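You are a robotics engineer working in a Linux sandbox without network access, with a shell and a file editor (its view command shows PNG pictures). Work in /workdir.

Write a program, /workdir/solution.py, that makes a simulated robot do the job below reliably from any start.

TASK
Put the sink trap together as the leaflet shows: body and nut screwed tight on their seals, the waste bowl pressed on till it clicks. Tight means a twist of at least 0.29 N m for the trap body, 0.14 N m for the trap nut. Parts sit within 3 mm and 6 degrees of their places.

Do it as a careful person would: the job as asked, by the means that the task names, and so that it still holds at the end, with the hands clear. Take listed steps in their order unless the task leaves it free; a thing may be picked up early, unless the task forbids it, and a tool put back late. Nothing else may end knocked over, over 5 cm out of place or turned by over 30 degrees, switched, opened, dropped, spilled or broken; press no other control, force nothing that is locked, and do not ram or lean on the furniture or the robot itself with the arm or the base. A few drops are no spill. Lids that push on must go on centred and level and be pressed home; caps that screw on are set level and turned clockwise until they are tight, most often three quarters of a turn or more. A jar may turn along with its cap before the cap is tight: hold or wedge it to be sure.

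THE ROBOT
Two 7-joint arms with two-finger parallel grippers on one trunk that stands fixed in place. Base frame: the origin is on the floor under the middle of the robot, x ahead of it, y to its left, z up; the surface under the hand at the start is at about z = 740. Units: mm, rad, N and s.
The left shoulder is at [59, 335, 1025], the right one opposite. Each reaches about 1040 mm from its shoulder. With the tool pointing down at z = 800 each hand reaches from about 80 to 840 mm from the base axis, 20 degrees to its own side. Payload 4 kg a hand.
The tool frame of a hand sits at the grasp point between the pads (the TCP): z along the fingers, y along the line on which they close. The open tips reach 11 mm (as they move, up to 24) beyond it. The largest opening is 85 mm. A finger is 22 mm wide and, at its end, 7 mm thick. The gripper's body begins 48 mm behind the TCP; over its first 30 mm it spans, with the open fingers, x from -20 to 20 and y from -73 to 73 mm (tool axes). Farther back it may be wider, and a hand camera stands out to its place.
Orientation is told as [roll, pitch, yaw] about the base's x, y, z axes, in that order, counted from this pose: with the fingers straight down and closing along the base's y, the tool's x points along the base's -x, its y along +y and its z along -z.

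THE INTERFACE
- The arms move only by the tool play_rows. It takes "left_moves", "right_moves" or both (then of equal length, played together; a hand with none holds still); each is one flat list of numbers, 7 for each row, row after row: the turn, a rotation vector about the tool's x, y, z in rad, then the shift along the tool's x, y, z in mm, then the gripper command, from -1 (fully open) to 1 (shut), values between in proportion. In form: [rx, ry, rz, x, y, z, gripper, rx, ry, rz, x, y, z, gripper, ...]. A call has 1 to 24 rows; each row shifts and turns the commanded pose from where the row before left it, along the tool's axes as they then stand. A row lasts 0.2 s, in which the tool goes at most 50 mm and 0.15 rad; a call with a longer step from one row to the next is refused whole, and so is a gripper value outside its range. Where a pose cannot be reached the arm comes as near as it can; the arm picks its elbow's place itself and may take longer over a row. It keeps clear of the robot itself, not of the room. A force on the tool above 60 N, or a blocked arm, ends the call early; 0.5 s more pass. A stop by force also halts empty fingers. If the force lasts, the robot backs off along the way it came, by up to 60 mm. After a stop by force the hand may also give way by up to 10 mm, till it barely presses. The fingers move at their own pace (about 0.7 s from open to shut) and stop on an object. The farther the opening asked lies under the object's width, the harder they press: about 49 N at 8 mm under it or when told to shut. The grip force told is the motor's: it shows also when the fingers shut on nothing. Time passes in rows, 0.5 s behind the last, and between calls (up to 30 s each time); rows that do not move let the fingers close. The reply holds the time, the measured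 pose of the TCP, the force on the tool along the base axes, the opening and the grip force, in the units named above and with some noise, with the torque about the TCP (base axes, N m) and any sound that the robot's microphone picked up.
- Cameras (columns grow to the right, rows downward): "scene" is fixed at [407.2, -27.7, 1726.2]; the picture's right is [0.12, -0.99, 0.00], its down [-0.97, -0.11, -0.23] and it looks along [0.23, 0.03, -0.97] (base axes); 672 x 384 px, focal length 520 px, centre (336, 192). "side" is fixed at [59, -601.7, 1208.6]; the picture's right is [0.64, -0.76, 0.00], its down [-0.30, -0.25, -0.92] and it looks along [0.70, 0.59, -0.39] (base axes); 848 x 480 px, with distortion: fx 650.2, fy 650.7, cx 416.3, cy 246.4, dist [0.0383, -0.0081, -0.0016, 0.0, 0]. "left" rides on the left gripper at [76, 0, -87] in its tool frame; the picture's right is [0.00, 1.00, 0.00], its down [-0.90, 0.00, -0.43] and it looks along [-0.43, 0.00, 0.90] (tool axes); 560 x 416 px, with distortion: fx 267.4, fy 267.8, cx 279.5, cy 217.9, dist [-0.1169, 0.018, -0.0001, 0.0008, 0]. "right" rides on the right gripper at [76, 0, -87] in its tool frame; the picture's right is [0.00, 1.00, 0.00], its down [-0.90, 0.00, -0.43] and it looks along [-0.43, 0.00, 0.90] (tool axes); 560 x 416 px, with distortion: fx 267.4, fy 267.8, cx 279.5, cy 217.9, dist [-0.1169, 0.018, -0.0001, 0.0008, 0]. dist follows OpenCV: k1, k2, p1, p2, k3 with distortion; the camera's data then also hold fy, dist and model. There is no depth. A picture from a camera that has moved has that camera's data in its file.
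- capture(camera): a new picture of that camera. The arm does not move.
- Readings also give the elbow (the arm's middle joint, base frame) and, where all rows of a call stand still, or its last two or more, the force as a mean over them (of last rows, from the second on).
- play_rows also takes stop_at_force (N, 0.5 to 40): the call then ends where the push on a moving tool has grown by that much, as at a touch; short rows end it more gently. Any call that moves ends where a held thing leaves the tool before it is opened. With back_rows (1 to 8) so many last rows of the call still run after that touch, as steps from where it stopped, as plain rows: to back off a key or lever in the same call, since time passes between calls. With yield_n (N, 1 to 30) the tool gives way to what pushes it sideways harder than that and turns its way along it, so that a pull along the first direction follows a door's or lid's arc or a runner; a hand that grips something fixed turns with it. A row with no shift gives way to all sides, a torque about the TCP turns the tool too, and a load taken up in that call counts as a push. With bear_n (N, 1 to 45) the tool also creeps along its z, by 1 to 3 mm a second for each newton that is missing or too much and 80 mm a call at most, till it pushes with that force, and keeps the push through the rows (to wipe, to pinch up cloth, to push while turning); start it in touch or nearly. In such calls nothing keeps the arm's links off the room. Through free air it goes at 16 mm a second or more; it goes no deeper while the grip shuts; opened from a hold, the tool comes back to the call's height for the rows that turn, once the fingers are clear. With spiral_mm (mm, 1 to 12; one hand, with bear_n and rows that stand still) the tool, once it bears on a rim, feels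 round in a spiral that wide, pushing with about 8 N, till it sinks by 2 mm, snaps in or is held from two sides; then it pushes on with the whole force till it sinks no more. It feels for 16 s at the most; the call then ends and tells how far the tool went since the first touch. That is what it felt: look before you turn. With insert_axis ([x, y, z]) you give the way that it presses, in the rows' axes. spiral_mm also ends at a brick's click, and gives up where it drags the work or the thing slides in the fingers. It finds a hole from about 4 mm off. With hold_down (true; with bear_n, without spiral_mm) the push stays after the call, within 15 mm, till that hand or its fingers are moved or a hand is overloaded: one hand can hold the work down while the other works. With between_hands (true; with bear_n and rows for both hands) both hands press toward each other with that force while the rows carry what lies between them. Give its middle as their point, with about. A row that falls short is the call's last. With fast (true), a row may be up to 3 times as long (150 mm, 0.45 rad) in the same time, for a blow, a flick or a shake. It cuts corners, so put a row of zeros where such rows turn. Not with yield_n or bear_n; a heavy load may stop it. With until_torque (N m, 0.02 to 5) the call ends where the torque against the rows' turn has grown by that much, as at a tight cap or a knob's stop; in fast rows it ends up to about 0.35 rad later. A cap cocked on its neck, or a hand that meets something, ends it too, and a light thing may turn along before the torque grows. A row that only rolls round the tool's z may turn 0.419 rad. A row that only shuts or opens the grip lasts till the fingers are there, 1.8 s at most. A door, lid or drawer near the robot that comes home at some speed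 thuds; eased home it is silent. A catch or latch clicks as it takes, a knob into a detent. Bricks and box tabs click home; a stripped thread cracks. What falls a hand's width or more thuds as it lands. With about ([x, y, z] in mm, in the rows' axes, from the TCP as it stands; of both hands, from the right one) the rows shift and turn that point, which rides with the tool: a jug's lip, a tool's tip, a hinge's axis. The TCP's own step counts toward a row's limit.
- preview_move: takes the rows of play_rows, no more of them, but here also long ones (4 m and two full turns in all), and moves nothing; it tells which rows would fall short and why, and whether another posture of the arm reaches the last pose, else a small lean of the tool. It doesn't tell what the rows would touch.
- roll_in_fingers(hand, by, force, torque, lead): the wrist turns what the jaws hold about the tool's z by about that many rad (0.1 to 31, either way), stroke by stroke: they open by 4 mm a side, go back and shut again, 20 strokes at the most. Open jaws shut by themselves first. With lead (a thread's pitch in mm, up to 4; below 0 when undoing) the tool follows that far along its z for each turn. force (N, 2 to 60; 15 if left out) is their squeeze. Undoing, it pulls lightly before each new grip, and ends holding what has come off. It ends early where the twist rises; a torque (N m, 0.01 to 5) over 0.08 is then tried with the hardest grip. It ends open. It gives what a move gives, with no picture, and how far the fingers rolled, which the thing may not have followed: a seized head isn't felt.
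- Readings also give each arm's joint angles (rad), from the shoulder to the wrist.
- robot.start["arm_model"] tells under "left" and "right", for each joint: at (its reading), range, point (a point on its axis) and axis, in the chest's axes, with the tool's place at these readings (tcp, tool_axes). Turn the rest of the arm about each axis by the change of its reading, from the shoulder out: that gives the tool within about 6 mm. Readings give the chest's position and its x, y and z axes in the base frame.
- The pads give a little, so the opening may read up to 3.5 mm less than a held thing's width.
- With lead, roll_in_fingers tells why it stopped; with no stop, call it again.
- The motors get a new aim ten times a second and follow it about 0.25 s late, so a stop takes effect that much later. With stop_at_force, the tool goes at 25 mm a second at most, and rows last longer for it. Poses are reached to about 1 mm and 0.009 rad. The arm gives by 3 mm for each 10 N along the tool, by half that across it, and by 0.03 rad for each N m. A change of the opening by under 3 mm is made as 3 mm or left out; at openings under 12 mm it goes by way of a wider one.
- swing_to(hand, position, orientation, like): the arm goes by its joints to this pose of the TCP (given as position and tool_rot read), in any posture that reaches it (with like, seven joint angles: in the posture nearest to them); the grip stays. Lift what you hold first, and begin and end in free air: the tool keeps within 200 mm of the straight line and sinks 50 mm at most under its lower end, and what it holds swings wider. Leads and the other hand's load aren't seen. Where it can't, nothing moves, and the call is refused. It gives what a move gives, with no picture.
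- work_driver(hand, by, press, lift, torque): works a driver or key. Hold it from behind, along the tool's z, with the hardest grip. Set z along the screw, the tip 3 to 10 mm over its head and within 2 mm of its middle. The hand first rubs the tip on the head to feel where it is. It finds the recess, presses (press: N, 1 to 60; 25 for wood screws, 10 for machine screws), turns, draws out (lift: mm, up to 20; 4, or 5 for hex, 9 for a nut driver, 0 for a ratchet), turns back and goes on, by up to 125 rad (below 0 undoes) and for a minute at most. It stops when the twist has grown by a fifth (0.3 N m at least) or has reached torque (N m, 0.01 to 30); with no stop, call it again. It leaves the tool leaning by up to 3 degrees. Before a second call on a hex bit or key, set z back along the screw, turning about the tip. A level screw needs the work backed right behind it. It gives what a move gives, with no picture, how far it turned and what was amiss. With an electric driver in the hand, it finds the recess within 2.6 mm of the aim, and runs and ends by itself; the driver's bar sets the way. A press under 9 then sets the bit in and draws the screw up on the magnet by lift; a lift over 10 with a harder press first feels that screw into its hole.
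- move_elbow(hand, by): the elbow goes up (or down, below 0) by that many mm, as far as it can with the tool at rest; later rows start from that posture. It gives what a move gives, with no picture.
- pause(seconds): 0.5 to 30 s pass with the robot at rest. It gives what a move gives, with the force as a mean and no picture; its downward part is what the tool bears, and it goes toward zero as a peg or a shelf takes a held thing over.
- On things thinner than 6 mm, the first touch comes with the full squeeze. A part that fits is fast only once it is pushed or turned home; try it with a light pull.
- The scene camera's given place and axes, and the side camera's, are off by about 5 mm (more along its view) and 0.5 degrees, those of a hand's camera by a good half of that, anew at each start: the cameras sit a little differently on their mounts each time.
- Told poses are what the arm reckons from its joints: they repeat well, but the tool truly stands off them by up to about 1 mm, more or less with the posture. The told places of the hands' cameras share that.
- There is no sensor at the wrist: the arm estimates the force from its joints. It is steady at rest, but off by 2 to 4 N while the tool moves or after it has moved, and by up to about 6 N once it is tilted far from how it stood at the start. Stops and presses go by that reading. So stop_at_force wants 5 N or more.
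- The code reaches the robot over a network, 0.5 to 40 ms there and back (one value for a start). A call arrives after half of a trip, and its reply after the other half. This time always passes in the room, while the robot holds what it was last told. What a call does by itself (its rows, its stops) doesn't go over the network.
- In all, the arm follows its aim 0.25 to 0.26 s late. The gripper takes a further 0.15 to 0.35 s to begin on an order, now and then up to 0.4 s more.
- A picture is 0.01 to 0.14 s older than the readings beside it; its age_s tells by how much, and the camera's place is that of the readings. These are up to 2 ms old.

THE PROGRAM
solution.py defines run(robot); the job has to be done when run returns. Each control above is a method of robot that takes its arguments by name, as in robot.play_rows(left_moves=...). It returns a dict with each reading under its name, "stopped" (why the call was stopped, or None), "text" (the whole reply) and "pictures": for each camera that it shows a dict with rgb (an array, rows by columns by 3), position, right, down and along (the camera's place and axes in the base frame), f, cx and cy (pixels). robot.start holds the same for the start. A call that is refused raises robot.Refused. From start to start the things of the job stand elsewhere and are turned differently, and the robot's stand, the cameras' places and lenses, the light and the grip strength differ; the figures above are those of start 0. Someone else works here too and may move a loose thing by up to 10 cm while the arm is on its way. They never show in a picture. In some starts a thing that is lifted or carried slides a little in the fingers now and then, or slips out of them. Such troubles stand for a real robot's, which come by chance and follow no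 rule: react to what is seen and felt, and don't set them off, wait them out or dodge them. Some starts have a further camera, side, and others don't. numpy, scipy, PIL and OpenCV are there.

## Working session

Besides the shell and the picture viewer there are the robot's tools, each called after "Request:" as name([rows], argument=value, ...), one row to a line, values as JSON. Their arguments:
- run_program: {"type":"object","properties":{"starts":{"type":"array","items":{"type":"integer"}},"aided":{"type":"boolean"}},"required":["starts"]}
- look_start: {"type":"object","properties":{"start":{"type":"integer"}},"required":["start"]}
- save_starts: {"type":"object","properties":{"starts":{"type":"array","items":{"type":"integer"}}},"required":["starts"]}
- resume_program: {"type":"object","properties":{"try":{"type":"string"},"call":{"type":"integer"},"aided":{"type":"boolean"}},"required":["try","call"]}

Start 0 reads:
t: 0.0
left_position: [513.9, 175.6, 1032.1]
left_tool_rot: [0.0, 0.0, 0.002]
left_wrist_force: [-0.1, 0.0, 0.0]
left_wrist_torque: [0.0, -0.03, 0.01]
left_finger_gap: 85.3
left_grip_force: 0.0
left_joint angles: [-0.161, 0.553, -0.841, 1.34, 0.407, 1.424, 2.477]
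left_elbow: [272.9, 372.1, 1385.0]
right_position: [480.0, -255.0, 1028.7]
right_tool_rot: [-0.002, -0.002, 0.0]
right_wrist_force: [0.0, 0.0, 0.1]
right_wrist_torque: [0.0, 0.0, 0.0]
right_finger_gap: 85.3
right_grip_force: 0.0
right_joint angles: [-0.567, 0.572, -1.227, 1.531, 0.545, 1.421, 2.45]
right_elbow: [242.9, -458.1, 1382.0]
chest position: [0.1, 0.0, 1024.9]
chest axes: [[1.0, 0.0004, 0.0], [-0.0004, 1.0, 0.0], [0.0, 0.0, 1.0]]
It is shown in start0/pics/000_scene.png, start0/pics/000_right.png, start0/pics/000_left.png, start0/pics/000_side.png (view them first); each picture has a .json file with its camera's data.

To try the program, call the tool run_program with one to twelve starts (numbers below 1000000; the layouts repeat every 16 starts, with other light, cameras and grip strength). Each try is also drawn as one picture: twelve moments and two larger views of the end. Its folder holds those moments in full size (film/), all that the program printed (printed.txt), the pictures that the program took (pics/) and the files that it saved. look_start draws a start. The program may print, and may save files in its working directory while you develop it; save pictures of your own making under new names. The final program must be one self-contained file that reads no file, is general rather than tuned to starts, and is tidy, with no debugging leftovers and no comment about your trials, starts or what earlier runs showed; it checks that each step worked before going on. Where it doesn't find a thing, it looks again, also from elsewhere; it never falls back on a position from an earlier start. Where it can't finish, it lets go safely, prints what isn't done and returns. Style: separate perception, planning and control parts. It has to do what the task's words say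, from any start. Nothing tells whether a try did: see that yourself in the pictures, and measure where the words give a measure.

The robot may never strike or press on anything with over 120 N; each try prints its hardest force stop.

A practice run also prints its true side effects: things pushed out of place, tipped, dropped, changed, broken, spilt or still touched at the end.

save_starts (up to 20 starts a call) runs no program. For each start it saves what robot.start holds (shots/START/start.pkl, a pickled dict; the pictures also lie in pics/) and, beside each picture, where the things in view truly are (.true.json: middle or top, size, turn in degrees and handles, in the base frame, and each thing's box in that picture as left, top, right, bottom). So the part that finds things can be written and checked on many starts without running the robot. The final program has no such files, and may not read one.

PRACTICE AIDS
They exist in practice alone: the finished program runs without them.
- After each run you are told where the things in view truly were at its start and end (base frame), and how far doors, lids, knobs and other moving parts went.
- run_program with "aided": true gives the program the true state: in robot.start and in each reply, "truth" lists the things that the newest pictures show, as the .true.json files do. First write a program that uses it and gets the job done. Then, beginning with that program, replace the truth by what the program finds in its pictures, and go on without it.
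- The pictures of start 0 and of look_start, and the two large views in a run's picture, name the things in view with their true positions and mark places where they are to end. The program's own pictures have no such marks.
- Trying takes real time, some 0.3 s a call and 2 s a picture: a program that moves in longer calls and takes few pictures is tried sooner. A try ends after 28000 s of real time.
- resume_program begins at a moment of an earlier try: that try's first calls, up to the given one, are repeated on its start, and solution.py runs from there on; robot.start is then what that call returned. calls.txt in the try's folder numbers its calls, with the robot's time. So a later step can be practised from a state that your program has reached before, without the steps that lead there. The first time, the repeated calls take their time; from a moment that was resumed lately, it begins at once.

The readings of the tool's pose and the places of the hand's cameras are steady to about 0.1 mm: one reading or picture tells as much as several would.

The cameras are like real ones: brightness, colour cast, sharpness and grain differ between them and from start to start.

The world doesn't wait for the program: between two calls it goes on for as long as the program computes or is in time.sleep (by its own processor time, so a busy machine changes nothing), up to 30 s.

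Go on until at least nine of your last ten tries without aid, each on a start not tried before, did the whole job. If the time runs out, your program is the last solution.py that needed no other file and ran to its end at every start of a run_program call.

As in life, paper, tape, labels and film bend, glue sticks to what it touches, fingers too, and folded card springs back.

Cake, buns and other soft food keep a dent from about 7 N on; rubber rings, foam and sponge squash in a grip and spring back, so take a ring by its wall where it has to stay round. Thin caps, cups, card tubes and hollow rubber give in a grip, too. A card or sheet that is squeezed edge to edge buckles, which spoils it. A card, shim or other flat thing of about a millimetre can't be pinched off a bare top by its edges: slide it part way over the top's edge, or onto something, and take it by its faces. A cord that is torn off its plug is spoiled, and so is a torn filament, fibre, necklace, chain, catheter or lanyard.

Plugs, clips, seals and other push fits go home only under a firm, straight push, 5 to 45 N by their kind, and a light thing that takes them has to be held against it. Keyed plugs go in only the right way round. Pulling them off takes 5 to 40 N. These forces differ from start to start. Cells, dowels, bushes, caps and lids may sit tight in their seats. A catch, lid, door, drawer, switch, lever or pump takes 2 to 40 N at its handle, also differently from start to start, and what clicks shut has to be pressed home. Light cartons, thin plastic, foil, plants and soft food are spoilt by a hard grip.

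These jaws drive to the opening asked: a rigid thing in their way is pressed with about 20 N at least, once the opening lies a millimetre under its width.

```bash
cd /workdir; ls -laR . | head -50; cat start0/pics/*.json; nproc; free -g; python3 -c "import cv2, numpy, scipy; print(cv2.__version__, numpy.__version__, scipy.__version__)"
```

```text
.:
total 16
drwxr-xr-x  4 agent agent 4096 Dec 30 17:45 .
drwxr-xr-x 22 root  root  4096 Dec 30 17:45 ..
drwxr-xr-x  2 agent agent 4096 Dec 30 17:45 pics
drwxr-xr-x  3 agent agent 4096 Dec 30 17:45 start0

./pics:
total 8
drwxr-xr-x 2 agent agent 4096 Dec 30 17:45 .
drwxr-xr-x 4 agent agent 4096 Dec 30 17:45 ..

./start0:
total 12
drwxr-xr-x 3 agent agent 4096 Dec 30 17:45 .
drwxr-xr-x 4 agent agent 4096 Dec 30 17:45 ..
drwxr-xr-x 2 agent agent 4096 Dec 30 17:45 pics

./start0/pics:
total 1476
drwxr-xr-x 2 agent agent   4096 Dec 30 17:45 .
drwxr-xr-x 3 agent agent   4096 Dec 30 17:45 ..
-rw-r--r-- 1 agent agent    270 Jan  1  1970 000_left.json
-rw-r--r-- 1 agent agent 344737 Jan  1  1970 000_left.png
-rw-r--r-- 1 agent agent    273 Jan  1  1970 000_right.json
-rw-r--r-- 1 agent agent 342142 Jan  1  1970 000_right.png
-rw-r--r-- 1 agent agent    196 Jan  1  1970 000_scene.json
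-rw-r--r-- 1 agent agent 333540 Jan  1  1970 000_scene.png
-rw-r--r-- 1 agent agent    272 Jan  1  1970 000_side.json
-rw-r--r-- 1 agent agent 458494 Jan  1  1970 000_side.png
{"position": [437.5, 175.4, 1118.4], "right": [-0.001, 1.0, -0.0003], "down": [0.9029, 0.001, 0.4297], "along": [0.4297, 0.0001, -0.9029], "f": 267.4, "cx": 279.5, "cy": 217.9, "fy": 267.8, "dist": [-0.1169, 0.018, -0.0001, 0.0008, 0], "model": "radial", "age_s": 0.041}{"position": [402.9, -254.4, 1114.2], "right": [0.0005, 1.0, -0.0012], "down": [0.9018, 0.0001, 0.4323], "along": [0.4323, -0.0013, -0.9018], "f": 267.4, "cx": 279.5, "cy": 217.9, "fy": 267.8, "dist": [-0.1169, 0.018, -0.0001, 0.0008, 0], "model": "radial", "age_s": 0.028}{"position": [407.2, -27.7, 1726.2], "right": [0.1156, -0.9933, 0.0], "down": [-0.9662, -0.1125, -0.2319], "along": [0.2304, 0.0268, -0.9727], "f": 520.2, "cx": 336.0, "cy": 192.0, "age_s": 0.051}{"position": [59.0, -601.7, 1208.6], "right": [0.6442, -0.7648, 0.0], "down": [-0.3009, -0.2535, -0.9193], "along": [0.7031, 0.5923, -0.3935], "f": 650.2, "cx": 416.3, "cy": 246.4, "fy": 650.7, "dist": [0.0383, -0.0081, -0.0016, 0.0, 0], "model": "radial", "age_s": 0.036}2
               total        used        free      shared  buff/cache   available
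Mem:               3           0           3           0           0           3
Swap:              0           0           0
4.12.0 2.3.5 1.16.1
```

View /workdir/start0/pics/000_scene.png

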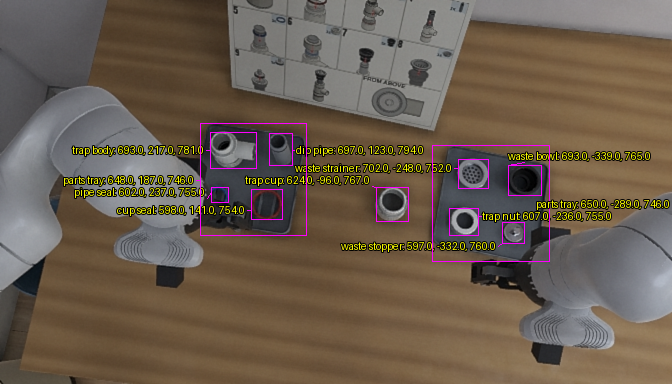

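View /workdir/start0/pics/000_right.png

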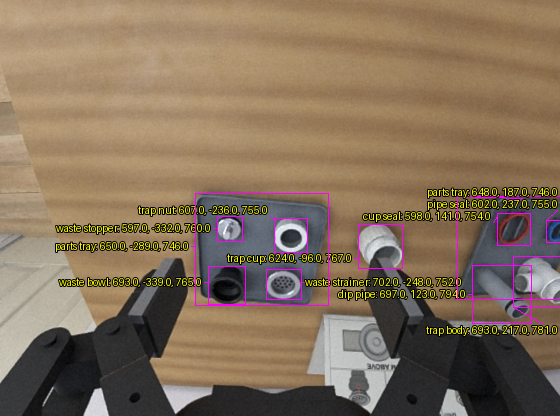

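View /workdir/start0/pics/000_left.png

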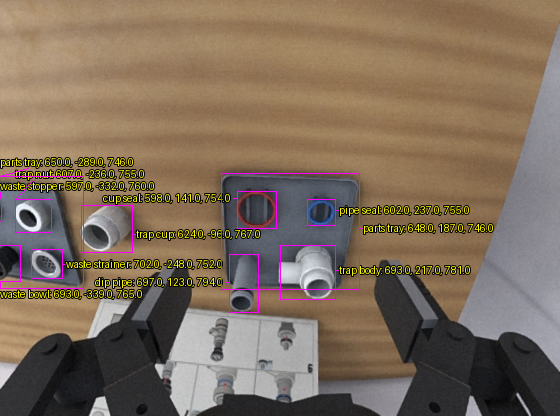

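View /workdir/start0/pics/000_side.png

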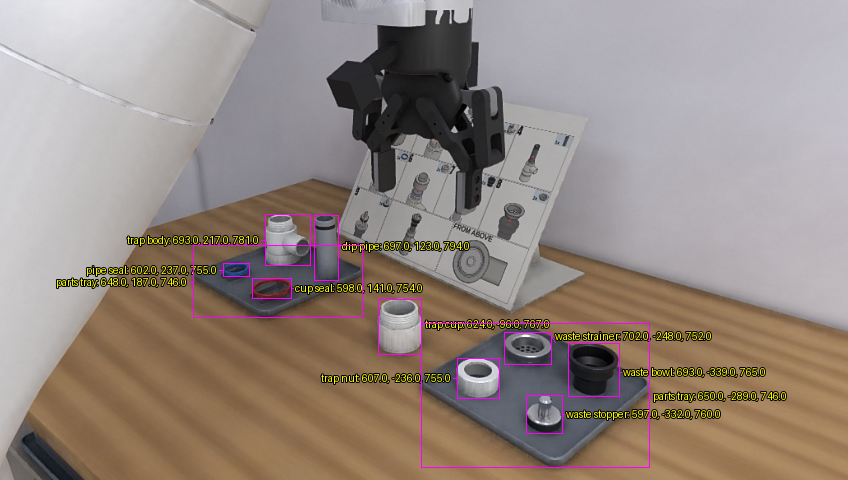

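Request:
save_starts(starts=[0,1,2,3,4,5,6,7,8,9,10,11,12,13,14,15])

```text
shots/0: start.pkl, pics/000_scene.true.json, pics/000_right.true.json, pics/000_left.true.json, pics/000_side.true.json
shots/1: start.pkl, pics/000_scene.true.json, pics/000_right.true.json, pics/000_left.true.json, pics/000_side.true.json
shots/2: start.pkl, pics/000_scene.true.json, pics/000_right.true.json, pics/000_left.true.json, pics/000_side.true.json
shots/3: start.pkl, pics/000_scene.true.json, pics/000_right.true.json, pics/000_left.true.json, pics/000_side.true.json
shots/4: start.pkl, pics/000_scene.true.json, pics/000_right.true.json, pics/000_left.true.json, pics/000_side.true.json
shots/5: start.pkl, pics/000_scene.true.json, pics/000_right.true.json, pics/000_left.true.json, pics/000_side.true.json
shots/6: start.pkl, pics/000_scene.true.json, pics/000_right.true.json, pics/000_left.true.json, pics/000_side.true.json
shots/7: start.pkl, pics/000_scene.true.json, pics/000_right.true.json, pics/000_left.true.json, pics/000_side.true.json
shots/8: start.pkl, pics/000_scene.true.json, pics/000_right.true.json, pics/000_left.true.json, pics/000_side.true.json
shots/9: start.pkl, pics/000_scene.true.json, pics/000_right.true.json, pics/000_left.true.json, pics/000_side.true.json
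shots/10: start.pkl, pics/000_scene.true.json, pics/000_right.true.json, pics/000_left.true.json, pics/000_side.true.json
shots/11: start.pkl, pics/000_scene.true.json, pics/000_right.true.json, pics/000_left.true.json, pics/000_side.true.json
shots/12: start.pkl, pics/000_scene.true.json, pics/000_right.true.json, pics/000_left.true.json, pics/000_side.true.json
shots/13: start.pkl, pics/000_scene.true.json, pics/000_right.true.json, pics/000_left.true.json, pics/000_side.true.json
shots/14: start.pkl, pics/000_scene.true.json, pics/000_right.true.json, pics/000_left.true.json, pics/000_side.true.json
shots/15: start.pkl, pics/000_scene.true.json, pics/000_right.true.json, pics/000_left.true.json, pics/000_side.true.json
```

```bash
cd /workdir; ls -R shots/0; cat shots/0/pics/000_scene.true.json; echo; python3 -c "
import pickle
s=pickle.load(open('shots/0/start.pkl','rb'))
for k,v in s.items():
    if k!='pictures': print(k, v)
    else:
        for c,p in v.items(): print(c,{a:(b.shape if a=='rgb' else b) for a,b in p.items()})
"
```

```text
shots/0:
pics
start.pkl

shots/0/pics:
000_left.json
000_left.png
000_left.true.json
000_right.json
000_right.png
000_right.true.json
000_scene.json
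000_scene.png
000_scene.true.json
000_side.json
000_side.png
000_side.true.json
{"time_s": 0.0, "things": [{"name": "trap cup", "centre": [624.0, -96.0, 767.0], "size": [58.0, 58.0, 54.0], "yaw": -7.0, "tilt": 0, "foot_top_z": [740.0, 794.0], "box": [376, 187, 408, 221]}, {"name": "cup seal", "centre": [598.0, 141.0, 754.0], "size": [58.0, 58.0, 5.0], "yaw": -92.0, "tilt": 0, "foot_top_z": [752.0, 757.0], "box": [251, 189, 282, 219]}, {"name": "dip pipe", "centre": [697.0, 123.0, 794.0], "size": [32.0, 32.0, 100.0], "yaw": -92.0, "tilt": 0, "foot_top_z": [744.0, 844.0], "box": [269, 133, 292, 165]}, {"name": "pipe seal", "centre": [602.0, 237.0, 755.0], "size": [40.0, 40.0, 6.0], "yaw": -92.0, "tilt": 0, "foot_top_z": [752.0, 758.0], "box": [211, 187, 228, 202]}, {"name": "waste strainer", "centre": [702.0, -248.0, 752.0], "size": [59.0, 59.0, 17.0], "yaw": -96.0, "tilt": 0, "foot_top_z": [744.0, 761.0], "box": [458, 159, 488, 188]}, {"name": "waste stopper", "centre": [597.0, -332.0, 760.0], "size": [39.0, 39.0, 32.0], "yaw": -96.0, "tilt": 0, "foot_top_z": [744.0, 776.0], "box": [502, 222, 524, 243]}, {"name": "trap body", "centre": [693.0, 217.0, 781.0], "size": [85.0, 58.0, 74.0], "yaw": -92.0, "tilt": 0, "foot_top_z": [744.0, 818.0], "box": [210, 132, 256, 168]}, {"name": "trap nut", "centre": [607.0, -236.0, 755.0], "size": [50.0, 50.0, 22.0], "yaw": -96.0, "tilt": 0, "foot_top_z": [744.0, 766.0], "box": [449, 208, 478, 235]}, {"name": "waste bowl", "centre": [693.0, -339.0, 765.0], "size": [58.0, 58.0, 42.0], "yaw": -96.0, "tilt": 0, "foot_top_z": [744.0, 786.0], "box": [508, 165, 541, 195]}, {"name": "parts tray", "centre": [648.0, 187.0, 746.0], "size": [200.0, 200.0, 12.0], "yaw": -92.0, "tilt": 0, "foot_top_z": [740.0, 752.0], "box": [200, 123, 306, 235]}, {"name":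 "parts tray", "centre": [650.0, -289.0, 746.0], "size": [200.0, 200.0, 12.0], "yaw": -96.0, "tilt": 0, "foot_top_z": [740.0, 752.0], "box": [432, 145, 549, 261]}]}
stopped None
text t: 0.0
left_position: [513.9, 175.6, 1032.1]
left_tool_rot: [0.0, 0.0, 0.002]
left_wrist_force: [-0.1, 0.0, 0.0]
left_wrist_torque: [0.0, -0.03, 0.01]
left_finger_gap: 85.3
left_grip_force: 0.0
left_joint angles: [-0.161, 0.553, -0.841, 1.34, 0.407, 1.424, 2.477]
left_elbow: [272.9, 372.1, 1385.0]
right_position: [480.0, -255.0, 1028.7]
right_tool_rot: [-0.002, -0.002, 0.0]
right_wrist_force: [0.0, 0.0, 0.1]
right_wrist_torque: [0.0, 0.0, 0.0]
right_finger_gap: 85.3
right_grip_force: 0.0
right_joint angles: [-0.567, 0.572, -1.227, 1.531, 0.545, 1.421, 2.45]
right_elbow: [242.9, -458.1, 1382.0]
chest position: [0.1, 0.0, 1024.9]
chest axes: [[1.0, 0.0004, 0.0], [-0.0004, 1.0, 0.0], [0.0, 0.0, 1.0]]
t 0.0
left_position [513.9, 175.6, 1032.1]
left_tool_rot [0.0, 0.0, 0.002]
left_wrist_force [-0.1, 0.0, 0.0]
left_wrist_torque [0.0, -0.03, 0.01]
left_finger_gap 85.3
left_grip_force 0.0
left_joint angles [-0.161, 0.553, -0.841, 1.34, 0.407, 1.424, 2.477]
left_elbow [272.9, 372.1, 1385.0]
right_position [480.0, -255.0, 1028.7]
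right_tool_rot [-0.002, -0.002, 0.0]
right_wrist_force [0.0, 0.0, 0.1]
right_wrist_torque [0.0, 0.0, 0.0]
right_finger_gap 85.3
right_grip_force 0.0
right_joint angles [-0.567, 0.572, -1.227, 1.531, 0.545, 1.421, 2.45]
right_elbow [242.9, -458.1, 1382.0]
chest position [0.1, 0.0, 1024.9]
chest axes [[1.0, 0.0004, 0.0], [-0.0004, 1.0, 0.0], [0.0, 0.0, 1.0]]
scene {'position': array([ 407.2,  -27.7, 1726.2]), 'right': array([ 0.1156, -0.9933,  0.    ]), 'down': array([-0.9662, -0.1125, -0.2319]), 'along': array([ 0.2304,  0.0268, -0.9727]), 'f': 520.2, 'cx': 336.0, 'cy': 192.0, 'age_s': 0.051, 'rgb': (384, 672, 3)}
right {'position': array([ 402.9, -254.4, 1114.2]), 'right': array([ 5.0e-04,  1.0e+00, -1.2e-03]), 'down': array([9.018e-01, 1.000e-04, 4.323e-01]), 'along': array([ 0.4323, -0.0013, -0.9018]), 'f': 267.4, 'cx': 279.5, 'cy': 217.9, 'fy': 267.8, 'dist': array([-1.169e-01,  1.800e-02, -1.000e-04,  8.000e-04,  0.000e+00]), 'model': 'radial', 'age_s': 0.028, 'rgb': (416, 560, 3)}
left {'position': array([ 437.5,  175.4, 1118.4]), 'right': array([-1.e-03,  1.e+00, -3.e-04]), 'down': array([0.9029, 0.001 , 0.4297]), 'along': array([ 4.297e-01,  1.000e-04, -9.029e-01]), 'f': 267.4, 'cx': 279.5, 'cy': 217.9, 'fy': 267.8, 'dist': array([-1.169e-01,  1.800e-02, -1.000e-04,  8.000e-04,  0.000e+00]), 'model': 'radial', 'age_s': 0.041, 'rgb': (416, 560, 3)}
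side {'position': array([  59. , -601.7, 1208.6]), 'right': array([ 0.6442, -0.7648,  0.    ]), 'down': array([-0.3009, -0.2535, -0.9193]), 'along': array([ 0.7031,  0.5923, -0.3935]), 'f': 650.2, 'cx': 416.3, 'cy': 246.4, 'fy': 650.7, 'dist': array([ 0.0383, -0.0081, -0.0016,  0.    ,  0.    ]), 'model': 'radial', 'age_s': 0.036, 'rgb': (480, 848, 3)}
arm_model {'left': {'at': [-0.16057, 0.55292, -0.84212, 1.34111, 0.40684, 1.42384, 2.4768], 'range': [[-3.05433, 3.05433], [-2.19911, 2.19911], [-3.05433, 3.05433], [0.03491, 2.53073], [-3.05433, 3.05433], [-2.04204, 2.04204], [-3.05433, 3.05433]], 'point': [[60.0, 330.0, -128.4], [59.1, 335.3, 0.0], [167.2, 359.3, 179.0], [272.9, 372.1, 360.6], [432.0, 240.2, 332.5], [514.4, 175.4, 316.9], [514.2, 175.3, 149.5]], 'axis': [[0.0, 0.0, -1.0], [-0.1598, 0.9871, 0.0], [0.5184, 0.084, 0.851], [0.5203, 0.7588, -0.3918], [0.7789, -0.6098, -0.1468], [0.6164, 0.7874, -0.0004], [-0.0006, 0.0, -1.0]], 'slides': [False, False, False, False, False, False, False], 'tcp': [514.1, 175.3, 7.4], 'tool_axes': [[-1.0, -0.0007, 0.0006], [-0.0007, 1.0, 0.0], [-0.0006, 0.0, -1.0]]}, 'right': {'at': [-0.56636, 0.57282, -1.22662, 1.53083, 0.54437, 1.42017, 2.44974], 'range': [[-3.05433, 3.05433], [-2.19911, 2.19911], [-3.05433, 3.05433], [0.03491, 2.53073], [-3.05433, 3.05433], [-2.04204, 2.04204], [-3.05433, 3.05433]], 'point': [[60.0, -330.0, -128.4], [57.1, -334.5, 0.0], [149.9, -401.1, 176.8], [243.0, -457.7, 356.9], [398.8, -321.9, 329.0], [479.4, -255.0, 313.2], [479.6, -255.1, 145.8]], 'axis': [[0.0, 0.0, 1.0], [0.5366, 0.8438, 0.0], [-0.4573, 0.2908, -0.8404], [-0.4865, 0.7093, 0.5101], [-0.7621, -0.63, 0.1492], [-0.6374, 0.7705, -0.0023], [-0.0021, 0.0012, 1.0]], 'slides': [False, False, False, False, False, False, False], 'tcp': [479.9,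 -255.3, 3.7], 'tool_axes': [[-1.0, 0.0007, -0.0021], [0.0007, 1.0, -0.0012], [0.0021, -0.0012, -1.0]]}}
```

```bash
cd /workdir; mkdir -p view; python3 -c "
from PIL import Image
import pickle
for g in range(2):
    W=Image.new('RGB',(672*2,384*4))
    for i in range(8):
        s=pickle.load(open(f'shots/{g*8+i}/start.pkl','rb'))
        W.paste(Image.fromarray(s['pictures']['scene']['rgb']),((i%2)*672,(i//2)*384))
    W.save(f'view/scenes{g}.png')
"
```

```text
(no output)
```

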